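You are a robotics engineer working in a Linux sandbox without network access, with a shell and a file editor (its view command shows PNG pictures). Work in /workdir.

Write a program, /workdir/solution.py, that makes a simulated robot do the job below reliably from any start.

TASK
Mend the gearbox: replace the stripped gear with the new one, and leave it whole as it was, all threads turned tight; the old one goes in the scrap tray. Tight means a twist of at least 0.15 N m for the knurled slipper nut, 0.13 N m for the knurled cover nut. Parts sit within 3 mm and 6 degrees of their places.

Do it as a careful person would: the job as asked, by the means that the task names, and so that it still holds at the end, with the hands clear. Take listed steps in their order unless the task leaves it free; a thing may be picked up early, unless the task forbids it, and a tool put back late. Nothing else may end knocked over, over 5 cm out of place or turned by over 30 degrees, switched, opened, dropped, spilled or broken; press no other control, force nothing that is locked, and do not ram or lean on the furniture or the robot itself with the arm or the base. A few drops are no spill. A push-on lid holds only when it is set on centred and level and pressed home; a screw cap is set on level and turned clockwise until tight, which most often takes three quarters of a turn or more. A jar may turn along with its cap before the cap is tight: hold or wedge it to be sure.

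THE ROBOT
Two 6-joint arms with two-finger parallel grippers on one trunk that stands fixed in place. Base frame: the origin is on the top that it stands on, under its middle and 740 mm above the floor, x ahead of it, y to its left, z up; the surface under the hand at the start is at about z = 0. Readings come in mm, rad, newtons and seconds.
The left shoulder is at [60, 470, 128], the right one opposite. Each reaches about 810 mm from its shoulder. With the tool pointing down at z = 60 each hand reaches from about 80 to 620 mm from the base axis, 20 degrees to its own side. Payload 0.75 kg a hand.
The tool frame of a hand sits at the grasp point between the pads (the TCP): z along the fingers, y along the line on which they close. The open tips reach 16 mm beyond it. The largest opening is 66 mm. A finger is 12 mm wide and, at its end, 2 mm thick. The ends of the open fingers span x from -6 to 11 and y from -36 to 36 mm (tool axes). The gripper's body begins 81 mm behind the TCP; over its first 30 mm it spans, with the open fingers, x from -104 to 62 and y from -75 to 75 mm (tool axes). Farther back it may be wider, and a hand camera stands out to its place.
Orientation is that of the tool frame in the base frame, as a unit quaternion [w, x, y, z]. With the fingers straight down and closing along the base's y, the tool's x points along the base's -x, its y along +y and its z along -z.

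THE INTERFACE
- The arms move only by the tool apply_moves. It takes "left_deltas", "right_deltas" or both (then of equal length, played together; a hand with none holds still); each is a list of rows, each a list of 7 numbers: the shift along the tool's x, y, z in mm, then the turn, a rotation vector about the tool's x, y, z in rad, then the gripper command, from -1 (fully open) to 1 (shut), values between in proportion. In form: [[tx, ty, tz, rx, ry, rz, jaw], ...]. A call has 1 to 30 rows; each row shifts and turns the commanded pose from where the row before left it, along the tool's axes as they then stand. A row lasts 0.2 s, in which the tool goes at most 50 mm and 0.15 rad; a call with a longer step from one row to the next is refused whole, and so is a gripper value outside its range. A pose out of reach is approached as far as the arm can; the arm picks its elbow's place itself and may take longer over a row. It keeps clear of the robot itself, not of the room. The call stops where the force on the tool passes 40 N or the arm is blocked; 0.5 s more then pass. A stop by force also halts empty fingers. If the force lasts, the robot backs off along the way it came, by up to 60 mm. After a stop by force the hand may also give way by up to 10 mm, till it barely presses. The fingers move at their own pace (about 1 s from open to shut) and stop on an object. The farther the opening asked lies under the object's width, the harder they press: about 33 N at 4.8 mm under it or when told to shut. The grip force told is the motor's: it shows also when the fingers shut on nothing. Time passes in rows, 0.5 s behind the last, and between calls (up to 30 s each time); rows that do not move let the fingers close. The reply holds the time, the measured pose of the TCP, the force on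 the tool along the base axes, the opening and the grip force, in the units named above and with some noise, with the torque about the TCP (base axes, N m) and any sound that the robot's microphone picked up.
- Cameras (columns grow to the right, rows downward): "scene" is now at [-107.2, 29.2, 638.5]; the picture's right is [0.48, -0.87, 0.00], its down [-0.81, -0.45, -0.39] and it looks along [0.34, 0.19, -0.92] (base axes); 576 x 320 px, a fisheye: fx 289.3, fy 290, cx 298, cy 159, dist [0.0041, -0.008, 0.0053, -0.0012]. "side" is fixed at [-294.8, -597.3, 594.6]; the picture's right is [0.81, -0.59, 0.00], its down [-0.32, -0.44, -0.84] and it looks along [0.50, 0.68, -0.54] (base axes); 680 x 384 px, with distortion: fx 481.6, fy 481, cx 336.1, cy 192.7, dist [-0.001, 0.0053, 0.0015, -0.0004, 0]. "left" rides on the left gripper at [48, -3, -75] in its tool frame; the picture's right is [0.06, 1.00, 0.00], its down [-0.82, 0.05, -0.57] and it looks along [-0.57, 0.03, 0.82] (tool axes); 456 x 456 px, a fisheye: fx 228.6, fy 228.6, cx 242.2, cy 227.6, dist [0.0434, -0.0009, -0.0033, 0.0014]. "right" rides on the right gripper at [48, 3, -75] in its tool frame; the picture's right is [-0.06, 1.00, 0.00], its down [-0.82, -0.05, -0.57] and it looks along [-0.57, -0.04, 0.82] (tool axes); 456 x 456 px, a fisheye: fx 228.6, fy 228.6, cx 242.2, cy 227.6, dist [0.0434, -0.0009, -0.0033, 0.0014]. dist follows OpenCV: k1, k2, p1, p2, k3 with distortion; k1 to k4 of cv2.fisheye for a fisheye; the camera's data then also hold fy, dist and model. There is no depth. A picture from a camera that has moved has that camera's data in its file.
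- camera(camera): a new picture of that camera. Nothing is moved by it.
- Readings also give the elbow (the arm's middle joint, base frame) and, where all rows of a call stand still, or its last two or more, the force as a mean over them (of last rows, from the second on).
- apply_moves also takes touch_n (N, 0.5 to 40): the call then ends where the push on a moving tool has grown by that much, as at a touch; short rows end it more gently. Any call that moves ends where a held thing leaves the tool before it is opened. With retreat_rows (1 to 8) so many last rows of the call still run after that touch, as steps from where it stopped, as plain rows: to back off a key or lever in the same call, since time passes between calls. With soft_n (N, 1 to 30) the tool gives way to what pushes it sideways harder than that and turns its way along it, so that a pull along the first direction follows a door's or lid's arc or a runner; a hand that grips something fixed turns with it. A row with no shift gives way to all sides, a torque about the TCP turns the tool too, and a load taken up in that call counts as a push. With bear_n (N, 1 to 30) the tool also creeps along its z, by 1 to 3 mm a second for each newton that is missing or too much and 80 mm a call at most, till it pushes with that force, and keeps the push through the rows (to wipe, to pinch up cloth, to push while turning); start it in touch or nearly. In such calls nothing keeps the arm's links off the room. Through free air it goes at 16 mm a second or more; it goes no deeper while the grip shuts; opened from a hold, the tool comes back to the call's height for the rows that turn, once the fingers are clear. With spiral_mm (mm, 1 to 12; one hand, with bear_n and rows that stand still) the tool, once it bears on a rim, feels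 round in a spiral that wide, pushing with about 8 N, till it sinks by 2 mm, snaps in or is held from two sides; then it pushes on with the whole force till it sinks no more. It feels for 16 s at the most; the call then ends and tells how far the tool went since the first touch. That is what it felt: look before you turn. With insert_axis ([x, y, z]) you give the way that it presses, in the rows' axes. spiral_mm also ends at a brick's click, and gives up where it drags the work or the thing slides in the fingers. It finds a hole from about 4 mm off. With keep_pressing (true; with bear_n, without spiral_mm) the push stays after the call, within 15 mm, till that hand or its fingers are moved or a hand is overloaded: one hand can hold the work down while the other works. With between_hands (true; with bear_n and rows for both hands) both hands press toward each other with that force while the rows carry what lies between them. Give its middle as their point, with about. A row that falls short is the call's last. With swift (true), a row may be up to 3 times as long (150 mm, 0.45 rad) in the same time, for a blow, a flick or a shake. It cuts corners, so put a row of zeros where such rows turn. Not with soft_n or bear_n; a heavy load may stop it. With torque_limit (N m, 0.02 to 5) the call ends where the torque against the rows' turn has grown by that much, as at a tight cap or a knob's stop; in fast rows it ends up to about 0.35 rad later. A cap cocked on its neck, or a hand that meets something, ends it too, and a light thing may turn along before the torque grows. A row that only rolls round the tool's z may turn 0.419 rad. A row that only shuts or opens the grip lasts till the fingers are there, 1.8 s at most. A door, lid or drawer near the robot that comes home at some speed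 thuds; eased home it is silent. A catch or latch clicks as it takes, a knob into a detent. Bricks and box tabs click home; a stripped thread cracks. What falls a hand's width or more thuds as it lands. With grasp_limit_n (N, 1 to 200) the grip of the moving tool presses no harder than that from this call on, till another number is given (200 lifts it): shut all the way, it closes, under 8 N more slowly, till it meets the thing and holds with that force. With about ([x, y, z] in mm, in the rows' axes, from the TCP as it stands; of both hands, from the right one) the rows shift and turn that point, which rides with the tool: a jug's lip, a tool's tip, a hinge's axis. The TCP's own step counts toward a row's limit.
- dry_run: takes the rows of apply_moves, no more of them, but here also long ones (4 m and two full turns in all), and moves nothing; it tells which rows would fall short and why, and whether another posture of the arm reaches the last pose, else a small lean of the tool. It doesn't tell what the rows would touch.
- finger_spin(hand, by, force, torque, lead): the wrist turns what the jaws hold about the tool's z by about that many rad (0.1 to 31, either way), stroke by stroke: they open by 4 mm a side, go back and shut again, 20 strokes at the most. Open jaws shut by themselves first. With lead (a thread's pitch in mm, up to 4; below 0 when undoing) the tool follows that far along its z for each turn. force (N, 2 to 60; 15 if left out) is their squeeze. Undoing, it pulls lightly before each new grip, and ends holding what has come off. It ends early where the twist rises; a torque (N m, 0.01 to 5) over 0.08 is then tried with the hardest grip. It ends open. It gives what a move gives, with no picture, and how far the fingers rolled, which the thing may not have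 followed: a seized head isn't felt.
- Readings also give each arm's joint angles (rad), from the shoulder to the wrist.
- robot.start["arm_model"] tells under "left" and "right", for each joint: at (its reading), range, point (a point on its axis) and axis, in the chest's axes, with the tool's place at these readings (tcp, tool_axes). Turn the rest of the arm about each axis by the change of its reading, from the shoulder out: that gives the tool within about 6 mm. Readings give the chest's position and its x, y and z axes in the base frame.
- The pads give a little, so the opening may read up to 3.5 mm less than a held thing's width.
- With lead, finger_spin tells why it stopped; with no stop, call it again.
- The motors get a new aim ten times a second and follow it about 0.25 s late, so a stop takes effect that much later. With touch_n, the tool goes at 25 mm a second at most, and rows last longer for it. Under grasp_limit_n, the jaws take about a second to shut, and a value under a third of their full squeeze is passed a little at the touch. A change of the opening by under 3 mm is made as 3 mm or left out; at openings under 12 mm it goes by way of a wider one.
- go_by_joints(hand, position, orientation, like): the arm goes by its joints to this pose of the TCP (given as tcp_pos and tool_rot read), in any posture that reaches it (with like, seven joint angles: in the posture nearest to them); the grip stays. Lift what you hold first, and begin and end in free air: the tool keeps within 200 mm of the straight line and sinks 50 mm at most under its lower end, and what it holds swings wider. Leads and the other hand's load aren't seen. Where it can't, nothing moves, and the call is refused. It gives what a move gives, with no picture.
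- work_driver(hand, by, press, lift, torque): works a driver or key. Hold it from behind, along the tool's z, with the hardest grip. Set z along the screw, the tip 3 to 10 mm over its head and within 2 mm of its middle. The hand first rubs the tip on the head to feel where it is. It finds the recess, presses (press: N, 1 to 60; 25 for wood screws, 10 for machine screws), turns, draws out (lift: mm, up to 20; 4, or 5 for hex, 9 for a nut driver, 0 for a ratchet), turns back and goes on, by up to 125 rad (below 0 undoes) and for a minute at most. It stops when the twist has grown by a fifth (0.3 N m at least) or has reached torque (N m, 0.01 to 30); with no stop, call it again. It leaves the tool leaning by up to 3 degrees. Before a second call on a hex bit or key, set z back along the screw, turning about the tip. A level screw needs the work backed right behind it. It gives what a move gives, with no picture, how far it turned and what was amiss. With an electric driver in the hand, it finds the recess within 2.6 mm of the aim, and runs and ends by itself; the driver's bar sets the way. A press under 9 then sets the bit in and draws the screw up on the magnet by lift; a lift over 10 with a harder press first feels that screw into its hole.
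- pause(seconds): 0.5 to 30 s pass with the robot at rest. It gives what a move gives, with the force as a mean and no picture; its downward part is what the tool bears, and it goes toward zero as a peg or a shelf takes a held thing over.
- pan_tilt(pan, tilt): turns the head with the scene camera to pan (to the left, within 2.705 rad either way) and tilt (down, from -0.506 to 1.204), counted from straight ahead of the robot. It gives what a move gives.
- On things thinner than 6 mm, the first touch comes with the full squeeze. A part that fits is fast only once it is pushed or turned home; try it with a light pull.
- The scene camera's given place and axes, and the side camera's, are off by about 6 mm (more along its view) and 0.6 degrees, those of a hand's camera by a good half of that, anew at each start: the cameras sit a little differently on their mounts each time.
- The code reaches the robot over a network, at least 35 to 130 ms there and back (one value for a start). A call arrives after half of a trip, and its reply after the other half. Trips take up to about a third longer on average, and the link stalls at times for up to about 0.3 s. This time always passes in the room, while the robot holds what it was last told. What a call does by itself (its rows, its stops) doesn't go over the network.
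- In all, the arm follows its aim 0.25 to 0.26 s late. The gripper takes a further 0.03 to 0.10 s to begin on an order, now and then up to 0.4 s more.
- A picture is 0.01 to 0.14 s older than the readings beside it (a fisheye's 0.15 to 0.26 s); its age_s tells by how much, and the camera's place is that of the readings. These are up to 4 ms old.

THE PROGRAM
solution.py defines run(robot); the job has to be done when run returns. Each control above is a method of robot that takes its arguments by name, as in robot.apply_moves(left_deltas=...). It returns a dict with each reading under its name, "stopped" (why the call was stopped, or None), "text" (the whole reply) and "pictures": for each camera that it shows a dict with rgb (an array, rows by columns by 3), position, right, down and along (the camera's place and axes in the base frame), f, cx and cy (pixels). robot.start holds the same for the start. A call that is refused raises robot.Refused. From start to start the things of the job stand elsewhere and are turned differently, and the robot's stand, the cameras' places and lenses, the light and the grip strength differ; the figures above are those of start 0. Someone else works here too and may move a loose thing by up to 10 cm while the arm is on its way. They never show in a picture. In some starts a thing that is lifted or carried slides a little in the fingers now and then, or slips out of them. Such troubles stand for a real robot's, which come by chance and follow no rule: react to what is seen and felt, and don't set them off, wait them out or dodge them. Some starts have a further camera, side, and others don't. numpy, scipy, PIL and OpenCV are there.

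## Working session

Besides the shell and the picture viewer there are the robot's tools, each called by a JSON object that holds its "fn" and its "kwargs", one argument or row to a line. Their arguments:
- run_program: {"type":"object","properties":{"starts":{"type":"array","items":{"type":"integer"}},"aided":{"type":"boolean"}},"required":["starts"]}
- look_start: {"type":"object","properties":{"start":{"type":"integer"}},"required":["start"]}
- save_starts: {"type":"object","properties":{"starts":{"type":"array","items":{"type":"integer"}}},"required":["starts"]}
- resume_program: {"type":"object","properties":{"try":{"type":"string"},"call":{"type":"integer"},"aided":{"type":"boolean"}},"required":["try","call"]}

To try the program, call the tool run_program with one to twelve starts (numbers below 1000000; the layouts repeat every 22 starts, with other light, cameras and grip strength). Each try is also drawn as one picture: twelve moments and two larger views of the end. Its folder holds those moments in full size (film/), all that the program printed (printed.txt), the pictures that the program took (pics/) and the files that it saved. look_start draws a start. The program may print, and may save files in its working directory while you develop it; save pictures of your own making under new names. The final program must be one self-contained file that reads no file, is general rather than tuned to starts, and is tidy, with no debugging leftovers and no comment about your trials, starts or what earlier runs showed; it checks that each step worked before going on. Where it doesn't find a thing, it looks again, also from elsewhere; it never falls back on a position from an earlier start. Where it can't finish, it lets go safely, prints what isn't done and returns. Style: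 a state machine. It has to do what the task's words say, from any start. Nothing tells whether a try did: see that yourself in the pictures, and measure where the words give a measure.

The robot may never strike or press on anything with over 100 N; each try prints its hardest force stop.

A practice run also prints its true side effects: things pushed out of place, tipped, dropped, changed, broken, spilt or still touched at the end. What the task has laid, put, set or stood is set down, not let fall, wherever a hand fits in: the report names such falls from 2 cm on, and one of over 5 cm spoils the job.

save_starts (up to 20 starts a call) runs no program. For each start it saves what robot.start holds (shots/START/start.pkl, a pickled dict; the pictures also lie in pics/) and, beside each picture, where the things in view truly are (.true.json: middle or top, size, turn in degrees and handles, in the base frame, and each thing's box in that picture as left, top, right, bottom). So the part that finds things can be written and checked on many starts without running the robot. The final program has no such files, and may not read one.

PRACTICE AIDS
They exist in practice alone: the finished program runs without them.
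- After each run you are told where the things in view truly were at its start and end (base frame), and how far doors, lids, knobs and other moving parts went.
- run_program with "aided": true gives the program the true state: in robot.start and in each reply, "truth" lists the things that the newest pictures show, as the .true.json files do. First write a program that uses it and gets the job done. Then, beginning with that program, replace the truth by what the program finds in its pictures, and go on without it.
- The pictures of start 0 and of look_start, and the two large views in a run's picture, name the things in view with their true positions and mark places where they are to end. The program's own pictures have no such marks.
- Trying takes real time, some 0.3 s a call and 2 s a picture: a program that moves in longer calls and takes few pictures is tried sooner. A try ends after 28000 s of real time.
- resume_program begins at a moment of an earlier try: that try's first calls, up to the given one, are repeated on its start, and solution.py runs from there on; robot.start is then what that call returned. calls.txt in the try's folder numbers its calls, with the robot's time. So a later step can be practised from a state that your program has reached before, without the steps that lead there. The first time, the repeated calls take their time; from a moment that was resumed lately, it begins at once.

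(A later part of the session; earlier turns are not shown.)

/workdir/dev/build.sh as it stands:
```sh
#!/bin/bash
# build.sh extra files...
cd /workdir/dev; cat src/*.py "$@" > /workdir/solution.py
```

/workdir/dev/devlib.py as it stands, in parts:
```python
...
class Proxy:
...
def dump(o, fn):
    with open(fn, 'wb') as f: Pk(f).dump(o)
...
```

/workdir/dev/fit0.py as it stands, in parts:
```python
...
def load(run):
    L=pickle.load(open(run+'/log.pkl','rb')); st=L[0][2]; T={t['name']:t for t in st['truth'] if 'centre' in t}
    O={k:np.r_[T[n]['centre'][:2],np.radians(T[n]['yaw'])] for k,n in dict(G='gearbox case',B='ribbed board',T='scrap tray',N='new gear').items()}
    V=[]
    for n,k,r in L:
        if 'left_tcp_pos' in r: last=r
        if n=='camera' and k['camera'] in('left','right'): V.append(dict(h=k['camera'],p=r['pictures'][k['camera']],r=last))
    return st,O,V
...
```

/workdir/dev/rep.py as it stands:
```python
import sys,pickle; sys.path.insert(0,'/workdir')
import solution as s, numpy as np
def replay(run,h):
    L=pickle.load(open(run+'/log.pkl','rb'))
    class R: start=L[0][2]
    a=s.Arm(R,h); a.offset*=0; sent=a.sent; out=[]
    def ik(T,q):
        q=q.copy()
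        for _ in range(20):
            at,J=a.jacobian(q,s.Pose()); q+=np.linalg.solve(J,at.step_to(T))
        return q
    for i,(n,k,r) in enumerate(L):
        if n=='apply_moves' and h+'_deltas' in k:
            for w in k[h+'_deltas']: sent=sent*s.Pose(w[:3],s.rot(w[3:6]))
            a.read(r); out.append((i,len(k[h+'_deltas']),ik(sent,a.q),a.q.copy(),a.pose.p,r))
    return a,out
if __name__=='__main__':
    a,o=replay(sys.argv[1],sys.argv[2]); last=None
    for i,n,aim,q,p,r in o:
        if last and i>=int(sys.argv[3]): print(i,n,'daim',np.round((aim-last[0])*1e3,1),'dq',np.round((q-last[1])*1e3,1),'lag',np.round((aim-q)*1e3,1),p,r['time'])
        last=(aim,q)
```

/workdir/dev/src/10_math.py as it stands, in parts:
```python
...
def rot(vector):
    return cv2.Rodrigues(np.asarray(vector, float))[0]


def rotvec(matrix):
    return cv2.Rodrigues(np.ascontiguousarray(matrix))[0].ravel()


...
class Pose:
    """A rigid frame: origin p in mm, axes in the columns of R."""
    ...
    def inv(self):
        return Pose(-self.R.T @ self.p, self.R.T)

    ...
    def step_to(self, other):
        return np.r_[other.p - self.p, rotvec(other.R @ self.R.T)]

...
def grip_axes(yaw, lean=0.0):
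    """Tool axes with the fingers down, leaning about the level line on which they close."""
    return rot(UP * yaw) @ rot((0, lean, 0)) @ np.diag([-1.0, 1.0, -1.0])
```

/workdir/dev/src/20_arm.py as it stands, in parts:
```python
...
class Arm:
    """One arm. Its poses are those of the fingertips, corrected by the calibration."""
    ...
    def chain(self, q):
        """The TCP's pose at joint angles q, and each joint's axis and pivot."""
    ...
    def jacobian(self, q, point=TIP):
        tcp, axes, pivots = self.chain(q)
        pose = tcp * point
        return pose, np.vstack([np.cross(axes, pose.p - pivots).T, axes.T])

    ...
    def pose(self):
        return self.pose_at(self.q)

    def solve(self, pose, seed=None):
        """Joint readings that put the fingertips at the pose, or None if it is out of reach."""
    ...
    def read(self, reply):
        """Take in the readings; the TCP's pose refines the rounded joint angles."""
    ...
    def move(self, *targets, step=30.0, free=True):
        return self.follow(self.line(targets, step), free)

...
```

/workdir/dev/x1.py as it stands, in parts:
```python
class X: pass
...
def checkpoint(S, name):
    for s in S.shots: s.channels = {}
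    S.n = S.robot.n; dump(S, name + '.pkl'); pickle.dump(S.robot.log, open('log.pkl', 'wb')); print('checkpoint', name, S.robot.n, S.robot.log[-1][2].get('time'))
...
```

{"fn": "run_program", "kwargs": {
  "starts": [21,13,9],
  "aided": true
}}

```text
start 21: the program ran to its end; ended at 209 s after 155 calls; force stops 0; side effects: none; picture: runs/009_start21/film.png
truly, at the start (base frame, mm): gearbox case middle [206.0, 8.0, 65.0], turned -52.0 degrees; new gear middle [174.0, 315.0, 12.0], turned -87.0 degrees; clutch cover middle [219.0, -9.0, 102.0], turned -52.0 degrees; knurled cover nut middle [242.0, -38.0, 105.0], turned -52.0 degrees; scrap tray top [156.0, -211.0, 4.0], turned -112.0 degrees; leaflet middle [431.0, 18.0, 133.0], turned -88.0 degrees; scrap tray middle [156.0, -211.0, 14.0], turned -112.0 degrees; ribbed board middle [177.0, 267.0, 7.0], turned -87.0 degrees
truly, at the end (base frame, mm): gearbox case middle [206.0, 8.0, 65.0], turned -52.0 degrees; new gear middle [174.0, 315.0, 12.0], turned -87.0 degrees; clutch cover middle [219.0, -9.0, 102.0], turned -52.0 degrees; knurled cover nut middle [242.0, -38.0, 105.0], turned -52.0 degrees; scrap tray top [156.0, -211.0, 4.0], turned -112.0 degrees; ribbed board middle [177.0, 267.0, 7.0], turned -87.0 degrees; scrap tray middle [156.0, -211.0, 14.0], turned -112.0 degrees; sensor plug middle [285.0, 535.0, 6.0], turned 90.0 degrees; sensor plug middle [285.0, 577.0, 6.0], turned 90.0 degrees; sensor lead middle [388.0, 556.0, 3.0]; blue phase plug middle [282.0, 621.0, 6.0], turned 90.0 degrees; leaflet middle [431.0, 18.0, 133.0], turned -88.0 degrees; blue phase plug middle [282.0, 663.0, 6.0], turned 90.0 degrees; blue phase lead middle [388.0, 642.0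, 3.0]
[1.71 1.35 1.48 1.38] [2.61 2.45 2.73 3.01]
checkpoint x 155 209.4

start 13: the program ran to its end; ended at 206 s after 156 calls; force stops 0; side effects: none; picture: runs/009_start13/film.png
truly, at the start (base frame, mm): gearbox case middle [427.0, -59.0, 65.0], turned 117.0 degrees; new gear middle [411.0, -364.0, 12.0], turned 95.0 degrees; clutch cover middle [417.0, -39.0, 102.0], turned 117.0 degrees; knurled cover nut middle [401.0, -6.0, 105.0], turned 117.0 degrees; scrap tray top [436.0, 178.0, 4.0], turned 120.0 degrees; leaflet middle [176.0, -67.0, 133.0], turned 94.0 degrees; scrap tray middle [436.0, 178.0, 14.0], turned 120.0 degrees; ribbed board middle [406.0, -316.0, 7.0], turned 95.0 degrees
truly, at the end (base frame, mm): gearbox case middle [427.0, -59.0, 65.0], turned 117.0 degrees; new gear middle [411.0, -364.0, 12.0], turned 95.0 degrees; clutch cover middle [417.0, -39.0, 102.0], turned 117.0 degrees; knurled cover nut middle [401.0, -6.0, 105.0], turned 117.0 degrees; scrap tray top [436.0, 178.0, 4.0], turned 120.0 degrees; ribbed board middle [406.0, -316.0, 7.0], turned 95.0 degrees; scrap tray middle [436.0, 178.0, 14.0], turned 120.0 degrees; leaflet middle [176.0, -67.0, 133.0], turned 94.0 degrees; sensor plug middle [265.0, -585.0, 6.0], turned -90.0 degrees; sensor plug middle [265.0, -627.0, 6.0], turned -90.0 degrees; sensor lead middle [161.0, -606.0, 3.0]; blue phase plug middle [268.0, -671.0, 6.0], turned -90.0 degrees; blue phase plug middle [268.0, -713.0, 6.0], turned -90.0 degrees
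[1.44 1.46 1.65 1.48] [2.8  2.91 2.99 3.95]
checkpoint x 156 206.1

start 9: the program ran to its end; ended at 199 s after 149 calls; force stops 0; side effects: none; picture: runs/009_start9/film.png
truly, at the start (base frame, mm): gearbox case middle [146.0, 24.0, 65.0], turned -115.0 degrees; new gear middle [163.0, 321.0, 12.0], turned -92.0 degrees; clutch cover middle [137.0, 4.0, 102.0], turned -115.0 degrees; knurled cover nut middle [121.0, -29.0, 105.0], turned -115.0 degrees; scrap tray top [109.0, -202.0, 4.0], turned -104.0 degrees; leaflet middle [412.0, 59.0, 133.0], turned -98.0 degrees; scrap tray middle [109.0, -202.0, 14.0], turned -104.0 degrees; ribbed board middle [162.0, 273.0, 7.0], turned -92.0 degrees
truly, at the end (base frame, mm): gearbox case middle [146.0, 24.0, 65.0], turned -115.0 degrees; new gear middle [163.0, 321.0, 12.0], turned -92.0 degrees; clutch cover middle [137.0, 4.0, 102.0], turned -115.0 degrees; knurled cover nut middle [121.0, -29.0, 105.0], turned -115.0 degrees; scrap tray top [109.0, -202.0, 4.0], turned -104.0 degrees; ribbed board middle [162.0, 273.0, 7.0], turned -92.0 degrees; scrap tray middle [109.0, -202.0, 14.0], turned -104.0 degrees; sensor plug middle [285.0, 535.0, 6.0], turned 90.0 degrees; sensor plug middle [285.0, 577.0, 6.0], turned 90.0 degrees; sensor lead middle [388.0, 556.0, 3.0]; leaflet middle [412.0, 59.0, 133.0], turned -98.0 degrees; blue phase plug middle [282.0, 621.0, 6.0], turned 90.0 degrees; blue phase plug middle [282.0, 663.0, 6.0], turned 90.0 degrees; blue phase lead middle [388.0, 642.0, 3.0]
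[1.3  0.87 0.83 1.01] [2.14 1.96 1.5  2.19]
checkpoint x 149 199.4
```

```bash
cd /workdir; python dev/rep.py runs/009_start21 left 6 | head -45 | cut -c1-150
```

```text
6 5 daim [-12.1 -92.4 151.9  -8.5 -84.7  -5.5] dq [ -6.6 -74.2 152.3  -5.  -82.1  -6.3] lag [ -3.8 -25.6  19.4  -2.9 -23.6   4.3] [207.16  18.7  175.3
7 3 daim [ -0.5  31.8 -24.8  -0.   -0.   -0. ] dq [ -0.5   7.9 -17.9  -4.1  -3.   -0.9] lag [ -3.8  -1.7  12.5   1.2 -20.6   5.2] [209.63  14.67 176.8
8 3 daim [-1.4  0.  17.4  9.7 10.3  0. ] dq [-4.3  2.   9.3  8.9 12.4  0. ] lag [ -0.9  -3.8  20.6   2.  -22.8   5.2] [208.39  18.95 173.18] 17.2
9 3 daim [  5.8   3.5 -25.1  -0.   -0.   -0. ] dq [  3.    1.5 -17.6   1.2   2.9  -0.2] lag [  1.8  -1.8  13.1   0.8 -25.7   5.4] [207.69  15.62 177.6
10 3 daim [ -6.    0.6  20.1  -8.3 -10.4  -1.6] dq [ -2.1   0.8  13.9  -3.2 -10.4  -2.1] lag [ -2.1  -2.   19.3  -4.3 -25.7   5.9] [209.16  16.61 173.
11 3 daim [ -0.  -28.3 -18.5   0.   -0.   -0. ] dq [ 0.5 -4.2 -5.6 -4.9 -1.7  0.1] lag [ -2.6 -26.1   6.4   0.6 -24.    5.8] [210.35  15.66 176.78] 20
12 3 daim [ 5.7 26.9 16.7 -0.   0.   0. ] dq [ -0.5  -0.   22.2   2.1 -10.2   0.2] lag [  3.6   0.8   0.9  -1.4 -13.8   5.6] [209.45  17.76 170.16] 21
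13 4 daim [  1.2   3.8 -38.   -0.    9.7  -0. ] dq [ -0.1   3.  -37.8  -0.4  15.3  -0.4] lag [  4.9   1.6   0.7  -1.  -19.4   6. ] [210.93  13.63 180.
14 5 daim [   8.3   51.8 -124.     6.9   86.9   14.6] dq [   9.7   49.2 -121.4    1.7   82.5   10.2] lag [  3.4   4.1  -1.9   4.2 -14.9  10.3] [208.35
15 3 daim [ -4.2 -26.9  15.9   0.   -0.    0. ] dq [-0.7 -0.9  0.7  1.7  0.7 -0.1] lag [ -0.  -21.9  13.3   2.5 -15.6  10.4] [208.22   5.34 192.56] 26
16 3 daim [-0.6 27.4  0.5 -0.   0.  -0. ] dq [-1.   6.9 -0.6  1.8  5.7  5.4] lag [  0.3  -1.4  14.4   0.7 -21.3   5. ] [208.09   6.03 189.37] 27.2
17 3 daim [ -0.4 -29.1 -18.8   0.   -0.    0. ] dq [ 0.5 -1.6 -8.7 -1.6 -0.2  0.1] lag [ -0.6 -28.9   4.4   2.3 -21.1   5. ] [208.62   4.67 192.71] 28
18 5 daim [ 23.2 -46.1  93.7  -0.  -31.5  19.8] dq [ 25.  -54.5  93.3   0.2 -38.5  22.8] lag [ -2.4 -20.5   4.7   2.1 -14.1   2. ] [193.56  12.36 191.
19 3 daim [ -9.1  34.1 -27.4   0.   13.5 -12.7] dq [-12.1  10.5 -22.2   2.7  16.4 -17.1] lag [  0.5   3.1  -0.5  -0.7 -17.    6.3] [198.89  12.73 192.
20 3 daim [  8.9 -28.4  22.8   0.  -15.7  13.1] dq [  6.4  -3.5  14.6  -0.9 -12.4  14.2] lag [  3.1 -21.9   7.7   0.2 -20.2   5.3] [196.06  12.08 190.
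21 3 daim [ -4.3  -0.8 -16.8  -0.    0.   -0. ] dq [-0.  -3.7 -4.4  0.7 -0.4  0. ] lag [ -1.2 -19.   -4.7  -0.5 -19.8   5.3] [196.1   11.41 193.38] 33
22 3 daim [ 4.4 26.2 21.9 -4.6 -1.6 -9.3] dq [ 1.9  0.3 16.6 -4.9 -6.5 -6. ] lag [  1.3   6.9   0.6  -0.3 -14.9   1.9] [195.8   13.01 188.3 ] 34.7
23 3 daim [ -0.  -29.3 -17.6   0.   -0.    0. ] dq [  0.5  -0.5 -16.7  -0.1   1.8  -5. ] lag [  0.8 -21.9  -0.3  -0.2 -16.7   6.9] [196.35  10.41 193.
24 3 daim [-3.7 -1.8 25.5  0.   0.   5.5] dq [-0.1 -1.7 13.5  0.3  1.1  5.1] lag [ -2.7 -22.   11.6  -0.5 -17.8   7.3] [195.55  13.1  190.28] 37.0
25 3 daim [ -0.6  26.6 -17.2  -0.   -0.   -0. ] dq [-0.1 -0.1 -6.3 -0.1 -1.2  4.1] lag [ -3.3   4.6   0.8  -0.4 -16.5   3.2] [196.01  11.75 192.17] 38
26 5 daim [-19.9  48.9 -58.9   8.7  24.8 -22. ] dq [-21.7  48.  -59.1   1.7  24.3 -19.7] lag [ -1.4   5.6   1.    6.6 -16.1   0.9] [208.16   6.74 186.
27 3 daim [  5.6   0.7  -0.   -0.  -13.9  -0. ] dq [ 0.1  2.4 -3.8  3.5 -8.1 -4.7] lag [  4.    3.9   4.8   3.1 -21.9   5.6] [208.18   4.05 186.48] 41
28 3 daim [  0.3 -28.6  14.8   0.   -0.    0. ] dq [ 1.7 -0.  -2.2  3.5  4.9 -0.2] lag [  2.6 -24.7  21.9  -0.4 -26.8   5.8] [206.47   4.21 187.16] 42
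29 3 daim [ 0.  27.5  1.9 -6.4  0.  -0. ] dq [ 0.4  0.5  7.5 -5.  -2.6 -0.1] lag [  2.2   2.3  16.2  -1.8 -24.3   5.8] [207.06   5.2  184.69] 43.3
30 5 daim [  16.6   21.5 -101.3   -1.7   69.4   19. ] dq [ 15.9  23.  -94.    0.6  67.1  15.3] lag [  2.9   0.8   8.9  -4.1 -21.9   9.6] [200.35   0.0
31 3 daim [ -4.3 -28.3  20.7   0.  -12.9   0. ] dq [-0.1 -0.5  4.5 -0.1 -4.9  3.6] lag [ -1.3 -27.   25.1  -4.  -29.9   5.9] [200.49  -0.24 200.12] 46
32 3 daim [-0.6  0.   0.6 -0.   0.  -0. ] dq [-0.  -0.3 -0.  -0.   0.2 -0. ] lag [ -1.8 -26.7  25.7  -4.  -30.1   5.9] [200.5   -0.17 200.3 ] 47.2
33 3 daim [-0.5 26.7  0.4 -0.   0.  -0. ] dq [-3.2 -0.2 11.  -0.2 -8.7 -1.9] lag [  0.9   0.3  15.   -3.8 -21.4   7.8] [202.08   0.24 197.16] 48.4
34 3 daim [  8.6  -0.  -28.8  -2.3  10.2   5.6] dq [  6.9   3.1 -24.5  -5.3  11.6   4.8] lag [  2.6  -2.8  10.7  -0.9 -22.8   8.6] [200.38  -1.99 202.
35 3 daim [ -4.1 -27.   24.4   0.   -0.    0. ] dq [ 0.3 -2.4 13.7 -0.4  2.   0.1] lag [ -1.7 -27.4  21.4  -0.5 -24.8   8.5] [199.54   0.66 200.03] 50
36 3 daim [ -0.6  27.  -19.4  -0.    0.   -0. ] dq [ 0.6 -0.1 -9.6 -0.9  0.1  4.9] lag [ -2.9  -0.3  11.6   0.5 -24.9   3.6] [199.87  -0.8  202.87] 52
37 3 daim [-0.8  0.5 18.1  0.   0.  -0. ] dq [-0.6  0.8  9.1  1.  -0.1  0.6] lag [ -3.1  -0.7  20.5  -0.5 -24.9   3. ] [199.57   0.55 199.8 ] 53.1
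38 5 daim [-22.7 -52.5  70.5   9.8 -55.2 -26. ] dq [-25.7 -27.2  72.1   8.9 -53.2 -24.1] lag [ -0.1 -26.   18.9   0.3 -26.8   1.1] [209.08   6.02 191.
39 3 daim [ 4.2 -0.   0.8  0.  -0.   0. ] dq [ 0.7  0.   0.2 -0.4 -1.  -2.8] lag [  3.4 -26.   19.6   0.7 -25.8   3.8] [208.91   5.76 191.72] 55.9
40 3 daim [-0.  -0.8  1.7  0.   0.   0. ] dq [-0.  -1.3  1.7 -0.  -0.6 -0. ] lag [  3.4 -25.6  19.6   0.7 -25.2   3.8] [208.86   5.99 191.85] 57.1
41 17 daim [-420.8 -678.7 1335.9  -12.  -635.    -1.2] dq [-423.8 -729.8 1349.2   -9.7 -626.   -11.2] lag [  6.4  25.4   6.3  -1.6 -34.2  13.9] [228.7
42 6 daim [ 46.4   8.4 -75.9  11.3  69.8  53.4] dq [ 39.5  14.2 -69.9   6.5  66.1  45.1] lag [ 13.3  19.6   0.3   3.3 -30.5  22.2] [226.27 270.71  94.
43 3 daim [  2.  -19.1  20.1   0.   -0.   -0. ] dq [ 3.  -5.1  4.4  0.5  3.4  3.7] lag [ 12.3   5.6  15.9   2.8 -33.9  18.5] [224.28 271.74  94.54] 64
44 3 daim [-5.  -0.9  3.6 -0.  -9.1  0. ] dq [ -4.4  -0.6   5.8   6.6 -10.6   0.5] lag [ 11.7   5.4  13.6  -3.8 -32.4  18.1] [224.38 271.36  93.11] 65
45 3 daim [ 8.4 -3.7  0.9 -8.4  0.   0. ] dq [ 7.7 -5.6  1.8 -8.9 -0.8  2.9] lag [ 12.4   7.3  12.8  -3.3 -31.6  15.2] [224.03 271.42  94.06] 66.4
46 3 daim [ -3.9  22.8 -21.8  -0.   12.2   2.2] dq [ 4.3  8.3 -6.7 -2.5  2.7  5.8] lag [  4.2  21.8  -2.3  -0.8 -22.2  11.5] [224.43 269.92  93.73] 67
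47 3 daim [ -2.6 -18.4  15.6   0.   -0.   -6.3] dq [-3.  -2.6  4.8  0.9  0.1 -3.8] lag [  4.5   6.    8.5  -1.7 -22.3   9.1] [223.88 271.51  93.11] 68
48 3 daim [ -0.   -0.7 -17.3   0.   -0.   -0. ] dq [ -5.7   0.3 -10.6   1.7   6.5  -6.9] lag [ 10.2   5.    1.8  -3.5 -28.8  15.9] [226.15 270.58  95.
49 3 daim [ 1.9 19.  16.7 -0.   0.   0. ] dq [-0.2  3.1  6.   1.2 -1.1 -0.2] lag [ 12.3  21.   12.5  -4.7 -27.8  16.1] [224.78 271.93  93.49] 71.1
50 5 daim [-40.4 -23.7  14.9   0.  -11.3 -43.5] dq [-35.2  -2.8   9.7  -1.2  -6.2 -45.1] lag [  7.1   0.1  17.6  -3.4 -32.8  17.8] [230.66 279.48  91.Exception ignored on flushing sys.stdout:
BrokenPipeError: [Errno 32] Broken pipe
```

```bash
cd /workdir; cat > dev/fr3.py <<'E'
from rep import *
import matplotlib; matplotlib.use('Agg'); import matplotlib.pyplot as plt
E
python -c "import matplotlib" ; cat > dev/fr3.py <<'E'
from rep import *
h=sys.argv[2]; a,o=replay(sys.argv[1],h); last=None
np.set_printoptions(formatter={'float':lambda x:'%6.1f'%x})
for i,n,aim,q,p,r in o[:38]:
    T,J=a.jacobian(q,s.Pose()); J=J.copy(); J[:3]/=1000
    w=np.r_[r.get(h+'_mean force',r[h+'_force']),r[h+'_torque']]; tau=-J.T@w
    e=T.step_to(a.chain(aim)[0])
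    if last and i>5: print('%2d'%i,'dq',(q-last[1])*1e3,'tau',np.array2string(tau,formatter={'float':lambda x:'%5.2f'%x}),'lag',(aim-q)*1e3,'e',e*[1,1,1,1e3,1e3,1e3])
    last=(aim,q)
E
cd dev; python fr3.py ../runs/009_start21 left
```

```text
 6 dq [  -6.6  -74.2  152.3   -5.0  -82.1   -6.3] tau [-0.09  0.41  3.45 -0.09  2.69  0.01] lag [  -3.8  -25.6   19.4   -2.9  -23.6    4.3] e [   2.1    1.3    6.4  -27.4  -12.0    8.1]
 7 dq [  -0.5    7.9  -17.9   -4.1   -3.0   -0.9] tau [-0.06 -0.91 -2.59 -0.09 -1.80 -0.02] lag [  -3.8   -1.7   12.5    1.2  -20.6    5.2] e [   2.1   -1.1   -2.9   -9.8   -1.9    8.8]
 8 dq [  -4.3    2.0    9.3    8.9   12.4    0.0] tau [-0.03  0.90  0.87  0.08  0.33 -0.00] lag [  -0.9   -3.8   20.6    2.0  -22.8    5.2] e [   0.2   -0.4   -4.4   -6.2   -0.1    6.0]
 9 dq [   3.0    1.5  -17.6    1.2    2.9   -0.2] tau [ 0.05 -1.11 -3.20 -0.02 -2.17  0.01] lag [   1.8   -1.8   13.1    0.8  -25.7    5.4] e [  -0.2   -2.8   -3.1  -13.9   -3.7    3.6]
10 dq [  -2.1    0.8   13.9   -3.2  -10.4   -2.1] tau [-0.06  0.89  0.71 -0.13  0.26 -0.05] lag [  -2.1   -2.0   19.3   -4.3  -25.7    5.9] e [   2.2   -0.7   -4.8   -6.6   -6.7    8.1]
11 dq [   0.5   -4.2   -5.6   -4.9   -1.7    0.1] tau [-0.03 -1.67 -0.52  0.03  0.33 -0.02] lag [  -2.6  -26.1    6.4    0.6  -24.0    5.8] e [   1.6   -1.4   10.8  -41.7  -12.9    8.2]
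12 dq [  -0.5   -0.0   22.2    2.1  -10.2    0.2] tau [-0.05  0.39  0.64 -0.05  0.48  0.03] lag [   3.6    0.8    0.9   -1.4  -13.8    5.6] e [  -0.6   -2.9   -0.7  -11.0   -5.1    2.0]
13 dq [  -0.1    3.0  -37.8   -0.4   15.3   -0.4] tau [ 0.02 -1.18 -3.12 -0.06 -2.03 -0.02] lag [   4.9    1.6    0.7   -1.0  -19.4    6.0] e [  -0.9   -4.3   -0.9  -16.0   -6.1    1.1]
14 dq [   9.7   49.2 -121.4    1.7   82.5   10.2] tau [-0.09 -1.21 -3.13  0.04 -2.21  0.01] lag [   3.4    4.1   -1.9    4.2  -14.9   10.3] e [  -1.3   -4.2   -1.4  -13.3    0.3    6.3]
15 dq [  -0.7   -0.9    0.7    1.7    0.7   -0.1] tau [-0.05 -0.05  1.70  0.08  1.80 -0.03] lag [  -0.0  -21.9   13.3    2.5  -15.6   10.4] e [  -0.7    0.6    6.8  -23.8   -4.8   10.1]
16 dq [  -1.0    6.9   -0.6    1.8    5.7    5.4] tau [ 0.14  0.04 -0.78  0.06 -0.90  0.01] lag [   0.3   -1.4   14.4    0.7  -21.3    5.0] e [   0.3   -1.9   -3.6   -8.2   -1.9    4.6]
17 dq [   0.5   -1.6   -8.7   -1.6   -0.2    0.1] tau [ 0.13 -1.83 -0.68  0.02  0.32  0.02] lag [  -0.6  -28.9    4.4    2.3  -21.1    5.0] e [   0.2   -1.0   13.0  -44.2  -11.6    5.2]
18 dq [  25.0  -54.5   93.3    0.2  -38.5   22.8] tau [-0.00  0.59  3.58 -0.07  2.83  0.01] lag [  -2.4  -20.5    4.7    2.1  -14.1    2.0] e [   0.8   -0.1    8.5  -29.2   -6.4    4.2]
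19 dq [ -12.1   10.5  -22.2    2.7   16.4  -17.1] tau [-0.10 -1.07 -3.06 -0.13 -2.10 -0.01] lag [   0.5    3.1   -0.5   -0.7  -17.0    6.3] e [   1.0   -3.6   -1.3  -13.5   -4.8    5.9]
20 dq [   6.4   -3.5   14.6   -0.9  -12.4   14.2] tau [ 0.33  0.49  3.38  0.09  2.82  0.01] lag [   3.1  -21.9    7.7    0.2  -20.2    5.3] e [  -1.2   -1.4    8.3  -33.1   -9.5    2.2]
21 dq [  -0.0   -3.7   -4.4    0.7   -0.4    0.0] tau [-0.05 -1.66 -0.48 -0.11  0.41 -0.01] lag [  -1.2  -19.0   -4.7   -0.5  -19.8    5.3] e [   1.5   -2.8   10.7  -41.6  -12.8    6.6]
22 dq [   1.9    0.3   16.6   -4.9   -6.5   -6.0] tau [ 0.03  0.68  0.64 -0.05  0.34  0.02] lag [   1.3    6.9    0.6   -0.3  -14.9    1.9] e [   0.4   -3.4   -3.5   -7.1   -2.4    0.6]
23 dq [   0.5   -0.5  -16.7   -0.1    1.8   -5.0] tau [ 0.08 -1.83 -0.78 -0.11  0.42 -0.01] lag [   0.8  -21.9   -0.3   -0.2  -16.7    6.9] e [   0.1   -1.5   10.8  -37.4  -11.0    6.1]
24 dq [  -0.1   -1.7   13.5    0.3    1.1    5.1] tau [-0.09  0.40  3.38 -0.07  2.75  0.04] lag [  -2.7  -22.0   11.6   -0.5  -17.8    7.3] e [   1.3    0.6    7.1  -26.9   -8.4   10.0]
25 dq [  -0.1   -0.1   -6.3   -0.1   -1.2    4.1] tau [-0.26 -1.04 -2.90 -0.15 -1.97  0.04] lag [  -3.3    4.6    0.8   -0.4  -16.5    3.2] e [   2.6   -2.9   -2.4  -10.6   -3.5    6.4]
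26 dq [ -21.7   48.0  -59.1    1.7   24.3  -19.7] tau [ 0.04 -0.95 -2.57  0.10 -1.87 -0.01] lag [  -1.4    5.6    1.0    6.6  -16.1    0.9] e [   0.5   -3.5   -3.0  -11.0    3.3    1.6]
27 dq [   0.1    2.4   -3.8    3.5   -8.1   -4.7] tau [ 0.16 -0.29 -1.45  0.15 -1.35 -0.05] lag [   4.0    3.9    4.8    3.1  -21.9    5.6] e [  -1.3   -4.5   -3.3  -13.5   -1.0    1.3]
28 dq [   1.7   -0.0   -2.2    3.5    4.9   -0.2] tau [ 0.34 -0.32  0.88  0.19  1.03 -0.07] lag [   2.6  -24.7   21.9   -0.4  -26.8    5.8] e [  -1.2   -0.3    5.6  -28.2   -9.2    3.4]
29 dq [   0.4    0.5    7.5   -5.0   -2.6   -0.1] tau [-0.02  1.31  1.13 -0.08  0.21  0.05] lag [   2.2    2.3   16.2   -1.8  -24.3    5.8] e [   0.0   -2.4   -6.0   -4.9   -3.4    3.8]
30 dq [  15.9   23.0  -94.0    0.6   67.1   15.3] tau [ 0.01 -1.52 -3.40  0.00 -2.42  0.05] lag [   2.9    0.8    8.9   -4.1  -21.9    9.6] e [   0.3   -3.2   -3.0  -10.6   -7.3    7.4]
31 dq [  -0.1   -0.5    4.5   -0.1   -4.9    3.6] tau [ 0.01  0.28  2.23 -0.06  2.07  0.02] lag [  -1.3  -27.0   25.1   -4.0  -29.9    5.9] e [   1.3    0.5    5.9  -29.3  -12.8    8.0]
32 dq [  -0.0   -0.3   -0.0   -0.0    0.2   -0.0] tau [-0.14 -0.23  1.48 -0.10  1.64  0.05] lag [  -1.8  -26.7   25.7   -4.0  -30.1    5.9] e [   1.6    0.6    5.6  -28.6  -12.6    8.5]
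33 dq [  -3.2   -0.2   11.0   -0.2   -8.7   -1.9] tau [-0.08  1.08  1.23 -0.06  0.45 -0.02] lag [   0.9    0.3   15.0   -3.8  -21.4    7.8] e [   0.9   -1.9   -4.6   -4.8   -5.4    7.6]
34 dq [   6.9    3.1  -24.5   -5.3   11.6    4.8] tau [ 0.19 -1.44 -3.03 -0.01 -2.09  0.02] lag [   2.6   -2.8   10.7   -0.9  -22.8    8.6] e [  -0.3   -3.0   -1.7  -14.1   -4.9    6.0]
35 dq [   0.3   -2.4   13.7   -0.4    2.0    0.1] tau [-0.04  0.76  3.45 -0.08  3.10 -0.00] lag [  -1.7  -27.4   21.4   -0.5  -24.8    8.5] e [   0.7    0.9    7.2  -29.5   -9.1   10.3]
36 dq [   0.6   -0.1   -9.6   -0.9    0.1    4.9] tau [ 0.03 -0.98 -2.45 -0.07 -1.77  0.04] lag [  -2.9   -0.3   11.6    0.5  -24.9    3.6] e [   2.2   -2.8   -3.2  -13.3   -3.4    6.3]
37 dq [  -0.6    0.8    9.1    1.0   -0.1    0.6] tau [-0.17  1.31  1.00 -0.12  0.19 -0.01] lag [  -3.1   -0.7   20.5   -0.5  -24.9    3.0] e [   2.1   -1.3   -5.7   -4.7   -2.0    6.0]
38 dq [ -25.7  -27.2   72.1    8.9  -53.2  -24.1] tau [-0.05  0.71  3.75  0.05  3.10 -0.02] lag [  -0.1  -26.0   18.9    0.3  -26.8    1.1] e [   0.1   -0.2    7.2  -32.4  -10.1    1.3]
39 dq [   0.7    0.0    0.2   -0.4   -1.0   -2.8] tau [ 0.01  0.87  3.69 -0.04  2.93 -0.01] lag [   3.4  -26.0   19.6    0.7  -25.8    3.8] e [  -1.7   -0.5    7.0  -30.9   -9.1    0.5]
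40 dq [  -0.0   -1.3    1.7   -0.0   -0.6   -0.0] tau [ 0.06  0.77  3.45  0.02  2.76  0.01] lag [   3.4  -25.6   19.6    0.7  -25.2    3.8] e [  -1.8   -0.4    6.7  -29.9   -8.8    0.5]Traceback (most recent call last):
  File "<string>", line 1, in <module>
    import matplotlib
ModuleNotFoundError: No module named 'matplotlib'
```

```bash
cd /workdir; cat > dev/fr4.py <<'E'
from rep import *
import glob
np.set_printoptions(formatter={'float':lambda x:'%6.1f'%x})
def test(run,h,mode):
    L=pickle.load(open(run+'/log.pkl','rb'))
    class R: start=L[0][2]
    a=s.Arm(R,h); sent=a.tcp; out=[]
    def ik(T,q):
        q=q.copy()
        for _ in range(6):
            at,J=a.jacobian(q,s.Pose()); q+=np.linalg.solve(J,at.step_to(T))
        return q
    for i,(n,k,r) in enumerate(L):
        if n=='apply_moves' and h+'_deltas' in k:
            M=a.tcp; D=s.Pose()
            for w in k[h+'_deltas']: D=D*s.Pose(w[:3],s.rot(w[3:6]))
            if mode=='cmd': sent=sent*D
            if mode=='measpos': sent=s.Pose(sent.p+M.R@D.p,sent.R@D.R)
            if mode=='measall': sent=s.Pose(sent.p+M.R@D.p,M.R@D.R@M.R.T@sent.R)
            a.read(r); T,J=a.jacobian(a.q,s.Pose((0,0,-200))); F=np.array(r.get(h+'_mean force',r[h+'_force']))
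            out.append(np.r_[(ik(sent,a.q)-a.q)*1e3,-J[:3,:3].T@F/1000,r[h+'_torque']])
    return np.array(out)
for run in sorted(glob.glob('../runs/009*'))+['../runs/006_start1']:
    for h in ('left','right'):
        for mode in ('cmd','measpos','measall'):
            o=test(run,h,mode)[:75 if '009' in run else 50]; res=[];ks=[]
            for j in range(6):
                A=np.c_[np.ones(len(o)),o[:,6+j]] if j<3 else np.ones((len(o),1))
                c=np.linalg.lstsq(A,o[:,j],rcond=None)[0]; res.append((o[:,j]-A@c).std()); ks.append(c[-1])
            print(run[-11:],h,'%8s'%mode,np.array(res),np.array(ks),o[:,:3].mean(0))
E
cd dev; python fr4.py
```

```text
009_start13 left      cmd [   2.1    4.0    5.0    4.7    3.5    4.0] [  13.1    7.8    5.8   -3.3   -2.0    0.6] [   1.2   -5.0    0.3]
009_start13 left  measpos [   2.1    4.8    7.3    4.7    4.5    3.5] [  12.7    7.9    6.5   -3.3   -8.2   -0.6] [   0.0  -13.6   15.1]
009_start13 left  measall [   2.1    4.9    7.6    4.6    4.8    3.3] [  12.8    7.9    6.3   -1.9  -11.4   -1.3] [  -0.6  -15.4   17.9]
009_start13 right      cmd [   2.1    4.2    6.1    3.2    4.7    2.9] [  11.1    8.0    5.3   -5.3   -1.8    2.1] [   1.8   -3.5   -0.4]
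009_start13 right  measpos [   2.4    5.4    9.8    3.2    5.9    2.1] [  11.5    8.1    6.4   -5.3   -6.7   -0.1] [  -0.5  -10.1   11.1]
009_start13 right  measall [   2.3    5.6   10.0    3.7    6.3    2.3] [  11.3    8.2    6.2   -5.4  -10.7    0.2] [  -0.4  -12.3   14.8]
009_start21 left      cmd [   3.8    6.0    5.7    5.5    4.3    3.9] [  16.1    8.2    6.5    2.9    3.1    0.5] [   0.4    2.1   -4.8]
009_start21 left  measpos [   2.9    9.8    7.4    5.5   15.4    3.0] [  13.7    7.7    7.2    2.9   21.7   -4.0] [  -4.1  -17.5   -3.9]
009_start21 left  measall [   2.8   11.6    7.6    8.2   12.2    3.1] [  15.2    7.7    7.6    2.1   24.6   -2.6] [  -3.2  -15.8   -6.8]
009_start21 right      cmd [   3.2    8.6    9.1    4.8    6.0    4.2] [  16.2    9.1    6.5    3.2   -6.1   -2.3] [  -2.1   -6.0    7.1]
009_start21 right  measpos [   7.9    8.9   14.9    4.7   23.2    9.1] [  13.4    7.8    4.5    3.2   11.2   -8.2] [  -7.9  -26.2   10.0]
009_start21 right  measall [   4.8   10.4   13.2    9.2   20.3    4.6] [  15.0    7.7    4.8   -1.4    9.5   -3.4] [  -4.7  -27.4   10.9]
/009_start9 left      cmd [   4.2    3.0    4.5    5.5    3.9    5.4] [  20.3    8.1    6.9    3.8    2.3    0.2] [  -1.5    4.2   -5.0]
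/009_start9 left  measpos [   4.3    5.9    4.0    5.5    8.1    4.4] [  18.7    7.3    6.8    3.7   12.6   -8.3] [ -10.0   -3.1   -8.0]
/009_start9 left  measall [   3.2    7.3    4.4    9.6    6.1    5.7] [  20.1    7.1    6.9   -5.1   10.7   -0.3] [  -4.2   -4.5   -6.7]
/009_start9 right      cmd [   3.0    5.0    4.0    4.7    3.2    3.4] [  15.7    7.8    6.2    3.1    0.2   -4.7] [  -3.9   -1.3   -1.7]
/009_start9 right  measpos [   4.0    6.6    3.8    4.7    9.3    4.2] [  15.6    7.2    6.4    3.1   14.9   -7.0] [  -6.2  -14.4   -3.3]
/009_start9 right  measall [   3.3    8.2    4.6    6.9    6.5    3.6] [  16.1    7.2    6.5    0.0   15.7   -4.3] [  -4.1  -14.0   -4.1]
/006_start1 left      cmd [   2.0    3.6    3.6    5.0    4.9    3.0] [  16.4    8.3    6.7    4.9    0.9   -4.4] [  -2.6   -0.9   -1.5]
/006_start1 left  measpos [   2.0    4.0    3.7    5.0    5.0    3.3] [  14.4    8.5    6.4    4.9    1.8   -3.4] [  -1.6   -1.6   -1.8]
/006_start1 left  measall [   2.0    4.0    3.7    5.0    5.0    3.3] [  14.4    8.4    6.4    4.9    1.8   -3.4] [  -1.6   -1.6   -1.8]
/006_start1 right      cmd [   2.0    3.6    3.1    4.7    5.2    3.4] [  15.0    8.4    6.2    0.0    0.8   -2.7] [  -0.9    1.9   -3.1]
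/006_start1 right  measpos [   2.7    4.8    4.4    4.7    5.5    4.2] [  11.1    8.7    6.1    0.1    0.0   -0.2] [   1.6    0.8   -1.3]
/006_start1 right  measall [   2.7    4.8    4.4    4.7    5.5    4.2] [  11.1    8.7    6.0    0.1   -0.0   -0.3] [   1.5    0.8   -1.3]
```

```bash
cd /workdir/dev; cat > fr5.py <<'E'
from rep import *
h=sys.argv[2]; a,o=replay(sys.argv[1],h); last=None
np.set_printoptions(formatter={'float':lambda x:'%6.1f'%x})
for i,n,aim,q,p,r in o[int(sys.argv[3]):int(sys.argv[4])]:
    T,J=a.jacobian(q,s.Pose((0,0,-200))); F=np.array(r.get(h+'_mean force',r[h+'_force']))
    tau=-J[:3,:3].T@F/1000
    if last: print('%2d'%i,'da',(aim-last[0])*1e3,'dq',(q-last[1])*1e3,'lag',(aim-q)*1e3,'tau',tau*[15,8,6.3],'T',(-np.array(r[h+'_torque'])@J[3:,3:])*100)
    last=(aim,q)
E
python fr5.py ../runs/006_start1 left 0 26
```

```text
 2 da [   4.0    4.0   -4.0    4.0    4.0    3.9] dq [   5.5   -0.8    0.9    0.0   -0.2    8.6] lag [   4.7   -8.7    9.6   -4.9  -19.1    7.5] tau [   2.7   -9.0    5.2] T [  -5.1  -18.4   -0.0]
 3 da [   4.0    4.0   -4.0    4.0    4.0    3.9] dq [   6.5    0.1    0.4    0.0   -0.0    7.4] lag [   2.2   -4.8    5.2   -0.9  -15.0    4.0] tau [   1.7   -5.8   -0.2] T [  -2.1    3.1    4.0]
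 4 da [   4.0    4.0   -4.0    4.0    4.0    3.9] dq [   1.8   -0.7   -0.1    3.4    0.2    3.8] lag [   4.4   -0.1    1.3   -0.3  -11.2    4.2] tau [   2.4   -5.1   -3.0] T [   8.9   21.0    4.1]
 5 da [   4.0    4.0   -4.0    4.0    4.0    3.9] dq [   4.0    0.8   -1.2    1.8    6.7    2.7] lag [   4.4    3.2   -1.5    1.9  -13.9    5.4] tau [   2.7    4.1   -8.6] T [  10.8   15.2    4.0]
 6 da [   4.0    4.0   -4.0    4.0    4.0    3.9] dq [   7.9    0.0   -0.6    0.1   -0.2    7.2] lag [   0.5    7.2   -5.0    5.8   -9.7    2.1] tau [   2.6    4.0   -7.3] T [   6.7   21.0    2.1]
 7 da [   4.0    4.0   -4.0    4.0    4.0    3.9] dq [   0.7    8.8   -7.6    8.3    8.6    1.9] lag [   3.7    2.4   -1.5    1.4  -14.4    4.1] tau [   2.5    3.9   -9.4] T [   5.3   28.1    1.4]
 8 da [   4.0    4.0   -4.0    4.0    4.0    3.9] dq [   5.6    0.1   -1.7   -0.1    1.5    5.2] lag [   2.1    6.3   -3.8    5.4  -11.9    2.8] tau [   3.2    2.8   -9.2] T [   8.4   22.6    4.2]
 9 da [  -4.0   -4.0    4.0   -4.0   -4.0   -3.9] dq [   0.1   -0.2   -0.3    0.0    0.0    0.0] lag [  -1.9    2.5    0.6    1.4  -15.9   -1.1] tau [  -2.1    3.3   -7.4] T [   6.5   12.0    1.1]
10 da [  -4.0   -4.0    4.0   -4.0   -4.0   -3.9] dq [  -2.7    0.9   -0.5   -0.0    0.2   -4.4] lag [  -3.2   -2.4    5.2   -2.6  -20.1   -0.6] tau [  -2.1    0.4    0.3] T [  -5.2  -16.1    1.9]
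11 da [  -4.0   -4.0    4.0   -4.0   -4.0   -3.9] dq [  -6.6    0.1   -0.4   -0.1   -0.1   -5.4] lag [  -0.6   -6.5    9.6   -6.5  -24.0    0.9] tau [  -1.4    1.5    0.7] T [  -8.8  -17.3   -5.1]
12 da [  -4.0   -4.0    4.0   -4.0   -4.0   -3.9] dq [  -1.9   -1.0    0.8   -7.9   -3.2   -2.2] lag [  -2.7   -9.6   12.8   -2.6  -24.9   -0.8] tau [  -1.5   -3.2    4.6] T [  -8.6  -18.8   -1.0]
13 da [  -4.0   -4.0    4.0   -4.0   -4.0   -3.9] dq [  -3.9   -1.9    5.5   -4.3  -10.7   -6.6] lag [  -2.8  -11.7   11.3   -2.2  -18.2    1.8] tau [  -1.9  -10.4    7.6] T [  -8.1  -19.7   -1.0]
14 da [  -4.0   -4.0    4.0   -4.0   -4.0   -3.9] dq [  -6.9   -2.3    2.6    0.4    0.1   -4.3] lag [   0.1  -13.5   12.8   -6.6  -22.2    2.2] tau [  -2.6  -10.6    7.6] T [  -7.4  -19.3   -3.0]
15 da [  -4.0   -4.0    4.0   -4.0   -4.0   -3.9] dq [  -3.2   -4.9    4.2   -3.2   -8.3   -2.9] lag [  -0.7  -12.6   12.6   -7.3  -17.9    1.2] tau [  -2.0  -11.2    6.8] T [  -7.5  -25.1   -2.0]
16 da [  -4.0   -4.0    4.0   -4.0   -4.0   -3.9] dq [  -1.8   -2.9    2.1   -7.3   -0.8   -2.2] lag [  -2.8  -13.8   14.5   -4.0  -21.2   -0.5] tau [  -3.5  -11.0    7.7] T [ -10.1  -27.4   -4.8]
17 da [  -4.0   -4.0    4.0   -4.0   -4.0   -3.9] dq [  -5.1   -8.0    7.3   -4.4   -7.7   -4.9] lag [  -1.7   -9.9   11.3   -3.6  -17.5    0.4] tau [  -0.7  -10.2    7.5] T [  -8.7  -22.5   -1.8]
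18 da [  -4.0   -4.0    4.0   -4.0   -4.0   -3.9] dq [  -6.9   -1.3    1.1   -7.4   -0.3   -7.2] lag [   1.3  -12.6   14.2   -0.3  -21.2    3.7] tau [  -0.8  -10.3    5.9] T [  -8.9  -20.8    2.3]
19 da [   4.0    4.0   -4.0    4.0    4.0    3.9] dq [   1.1   -0.8    1.0    4.9    0.1    2.1] lag [   4.2   -7.7    9.1   -1.2  -17.3    5.5] tau [  -0.3   -9.3   -0.5] T [  10.1   28.9    3.7]
20 da [   4.0    4.0   -4.0    4.0    4.0    3.9] dq [   3.0    0.4   -0.2   -0.0   -0.3    1.0] lag [   5.2   -4.1    5.3    2.8  -13.0    8.5] tau [   2.1   -3.7    1.1] T [   8.8    2.4    0.0]
21 da [   4.0    4.0   -4.0    4.0    4.0    3.9] dq [   6.9    0.1   -0.1    3.7    5.3    9.3] lag [   2.3   -0.2    1.3    3.0  -14.3    3.0] tau [   1.2   -1.4   -0.2] T [   7.1   22.5    4.8]
22 da [   4.0    4.0   -4.0    4.0    4.0    3.9] dq [   6.3    0.2   -0.5   -0.4    0.8    6.8] lag [   0.0    3.7   -2.3    7.5  -11.0    0.1] tau [   0.7    1.4   -5.8] T [  10.6   26.5    3.8]
23 da [   4.0    4.0   -4.0    4.0    4.0    3.9] dq [   0.2    5.0   -5.9   11.1   11.7    0.1] lag [   3.9    2.6   -0.5    0.4  -18.7    3.9] tau [   1.4    3.1   -9.8] T [   7.5   23.7    4.0]
24 da [   4.0    4.0   -4.0    4.0    4.0    3.9] dq [   7.1    2.1   -4.0   -0.2    0.9    6.5] lag [   0.7    4.6   -0.5    4.6  -15.6    1.3] tau [   1.7    3.4   -8.0] T [  10.3   16.1    3.9]
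25 da [   4.0    4.0   -4.0    4.0    4.0    3.9] dq [   1.7    9.0   -8.4    8.7    9.1    2.1] lag [   3.0   -0.5    3.8   -0.2  -20.7    3.1] tau [   3.3    5.2   -8.9] T [   8.4   23.3    0.1]
26 da [-419.9 -300.0  268.0   -9.9   15.0 -420.5] dq [-412.2 -291.3  253.4   -7.3    8.9 -415.8] lag [  -4.7   -9.1   18.4   -2.8  -14.5   -1.7] tau [  -0.1  -10.6    3.5] T [ -10.7   29.6   -3.0]
```

```bash
cd /workdir/dev; cat > fr6.py <<'E'
from rep import *
import glob,itertools
from scipy.optimize import minimize
np.set_printoptions(formatter={'float':lambda x:'%6.2f'%x})
# linearised sequences at one place each
seqs=[]
def add(run,h,lo,hi):
    L=pickle.load(open(run+'/log.pkl','rb'))
    class R: start=L[0][2]
    a=s.Arm(R,h); sent=a.tcp; calls=[]
    def ik(T,q):
        q=q.copy()
        for _ in range(5):
            at,J=a.jacobian(q,s.Pose()); q+=np.linalg.solve(J,at.step_to(T))
        return q
    for i,(n,k,r) in enumerate(L):
        if n=='apply_moves' and h+'_deltas' in k:
            a.read(r); aims=[]
            for w in k[h+'_deltas']: sent=sent*s.Pose(w[:3],s.rot(w[3:6])); aims.append(sent)
            calls.append((aims,a.q.copy()))
    calls=calls[lo:hi]; J=a.jacobian(calls[len(calls)//2][1],s.Pose())[1].copy(); J[:3]/=1000
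    seqs.append((J,[([ik(T,q) for T in aims],q) for aims,q in calls]))
for run in sorted(glob.glob('../runs/006*'))[:3]:
    add(run,'left',0,25)
for run in sorted(glob.glob('../runs/009*')):
    for h in ('left','right'): add(run,h,3,34)
pickle.dump(seqs,open('/tmp/seqs.pkl','wb'))
E
python fr6.py; cat > fr7.py <<'E'
import pickle,numpy as np,itertools
np.set_printoptions(formatter={'float':lambda x:'%6.2f'%x},linewidth=200)
seqs=pickle.load(open('/tmp/seqs.pkl','rb'))
HG=np.array([1,1.5,2,2.5,3,3.5,4,5,6,7,8,10,12,14,16])[:,None]*1e-3
def sim(tp,tr,w,lam,sub=2,comb=False):
    tot=[];hs=[]
    for J,calls in seqs:
        W=np.r_[1,1,1,w,w,w]; A=J*W[:,None]; G=A.T@np.linalg.solve(A@A.T+lam**2*np.eye(6),A)
        t=calls[0][0][-1].copy(); last=t.copy(); q=np.tile(t,(len(HG),1)); out=[]
        for aims,qm in calls[1:]:
            for aim in aims:
                for k in range(sub):
                    g=last+(aim-last)*(k+1)/sub
                    for it in range(60):
                        e=J@(g-t)
                        if (np.linalg.norm(e*W)<tp) if comb else (e[:3]@e[:3]<tp*tp and e[3:]@e[3:]<tr*tr): break
                        t=t+G@(g-t)
                    q=np.clip(q,t-HG,t+HG)
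                last=aim
            out.append(q-qm)
        sd=np.array(out)[3:].std(0); tot.append(sd.min(0)); hs.append(HG[sd.argmin(0),0])
    return np.array(tot)*1e3,np.array(hs)*1e3
if __name__=='__main__':
    r,h=sim(1e-6,1e-6,1,1e-4); print('exact',r.mean(0),r.mean(),h.mean(0))
    res=[]
    for tp,tr,w,lam in itertools.product((2e-4,5e-4,1e-3,2e-3),(.003,.005,.01,.02),(.05,.1,.3,1),(.01,.03,.05,.1)):
        r,h=sim(tp,tr,w,lam); res.append((r.mean(),tp,tr,w,lam,r.mean(0),h.mean(0)))
    for x in sorted(res,key=lambda x:x[0])[:12]: print(*x)
E
time python fr7.py
```

```text
exact [  1.42   2.52   4.43   1.89   3.34   2.01] 2.603038627786163 [  2.22  11.33   6.67   2.22   2.22   1.67]
2.5076360567607114 0.0005 0.01 0.05 0.01 [  1.41   2.41   4.18   1.87   3.19   2.00] [  2.22  10.67   5.56   2.22   1.94   1.61]
2.5076360567607114 0.0005 0.02 0.05 0.01 [  1.41   2.41   4.18   1.87   3.19   2.00] [  2.22  10.67   5.56   2.22   1.94   1.61]
2.5133431868099327 0.0002 0.01 0.05 0.01 [  1.41   2.41   4.20   1.87   3.19   2.00] [  2.22  10.67   5.56   2.22   1.94   1.61]
2.5133431868099327 0.0002 0.02 0.05 0.01 [  1.41   2.41   4.20   1.87   3.19   2.00] [  2.22  10.67   5.56   2.22   1.94   1.61]
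2.5142054961897853 0.0005 0.003 0.1 0.03 [  1.40   2.50   4.14   1.86   3.21   1.98] [  2.17  10.33   5.06   2.17   2.06   1.56]
2.516927441824478 0.001 0.003 0.1 0.03 [  1.39   2.52   4.14   1.85   3.22   1.98] [  2.17  10.33   4.94   2.17   2.00   1.56]
2.5177070744128125 0.0005 0.005 0.05 0.01 [  1.41   2.43   4.22   1.87   3.19   1.99] [  2.22  10.67   5.56   2.22   1.94   1.61]
2.5201734848605177 0.0002 0.003 0.1 0.03 [  1.40   2.50   4.16   1.86   3.22   1.98] [  2.17  10.56   5.17   2.17   2.06   1.56]
2.5208786990304723 0.001 0.003 0.3 0.03 [  1.40   2.42   4.20   1.89   3.21   2.01] [  2.17  10.67   5.56   2.22   2.11   1.67]
2.521914342348624 0.001 0.005 0.3 0.03 [  1.40   2.42   4.21   1.88   3.21   2.01] [  2.17  10.67   5.56   2.22   2.11   1.67]
2.523178969237839 0.0002 0.005 0.05 0.01 [  1.41   2.43   4.24   1.87   3.19   1.99] [  2.22  10.67   5.56   2.22   1.94   1.61]
2.526284776433622 0.001 0.005 0.05 0.01 [  1.41   2.46   4.24   1.87   3.19   1.99] [  2.22  10.67   5.50   2.22   1.89   1.61]
real	0m4.759s
user	0m4.828s
sys	0m0.020s
```

```bash
cd /workdir/dev; cat > m.py <<'E'
def run(robot):
    robot = Proxy(robot); S = X(); S.robot = robot; S.shots = []; T = robot.truth
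    arms = [Arm(robot, 'left'), Arm(robot, 'right')]
    for a in arms:
        p = a.pose.p
        a.move(Pose([p[0] - 60, p[1], max(p[2], 250)], a.pose.R)); a.move(Pose([220, a.sign * 150, 200], grip_axes(-a.sign * .7)))
    for ax in range(3):
        def go(tl, rr, n=1, still=2):
            l = [0.] * 6 + [-1]; r = [0.] * 6 + [-1]; l[ax] = tl; r[3 + ax] = rr; z = [[0] * 6 + [-1]] * still
            return robot.apply_moves(left_deltas=[l] * n + z, right_deltas=[r] * n + z)
        go(-10, -.08, 2); r0 = go(3, .02, 5)
        out = []
        for i in range(26):
            r = go(.25, .0015, still=1); P = []
            for a in arms:
                a.read(r0); t0 = a.tcp; a.read(r); d = t0.inv() * a.tcp; P.append(np.r_[d.p, rotvec(d.R) * 1e3])
            out.append(np.concatenate(P))
        print(np.array2string(np.array(out), formatter={'float': lambda x: '%5.1f' % x}))
    checkpoint(S, 'x')
E
./build.sh devlib.py x1.py m.py
```

```text
(no output)
```

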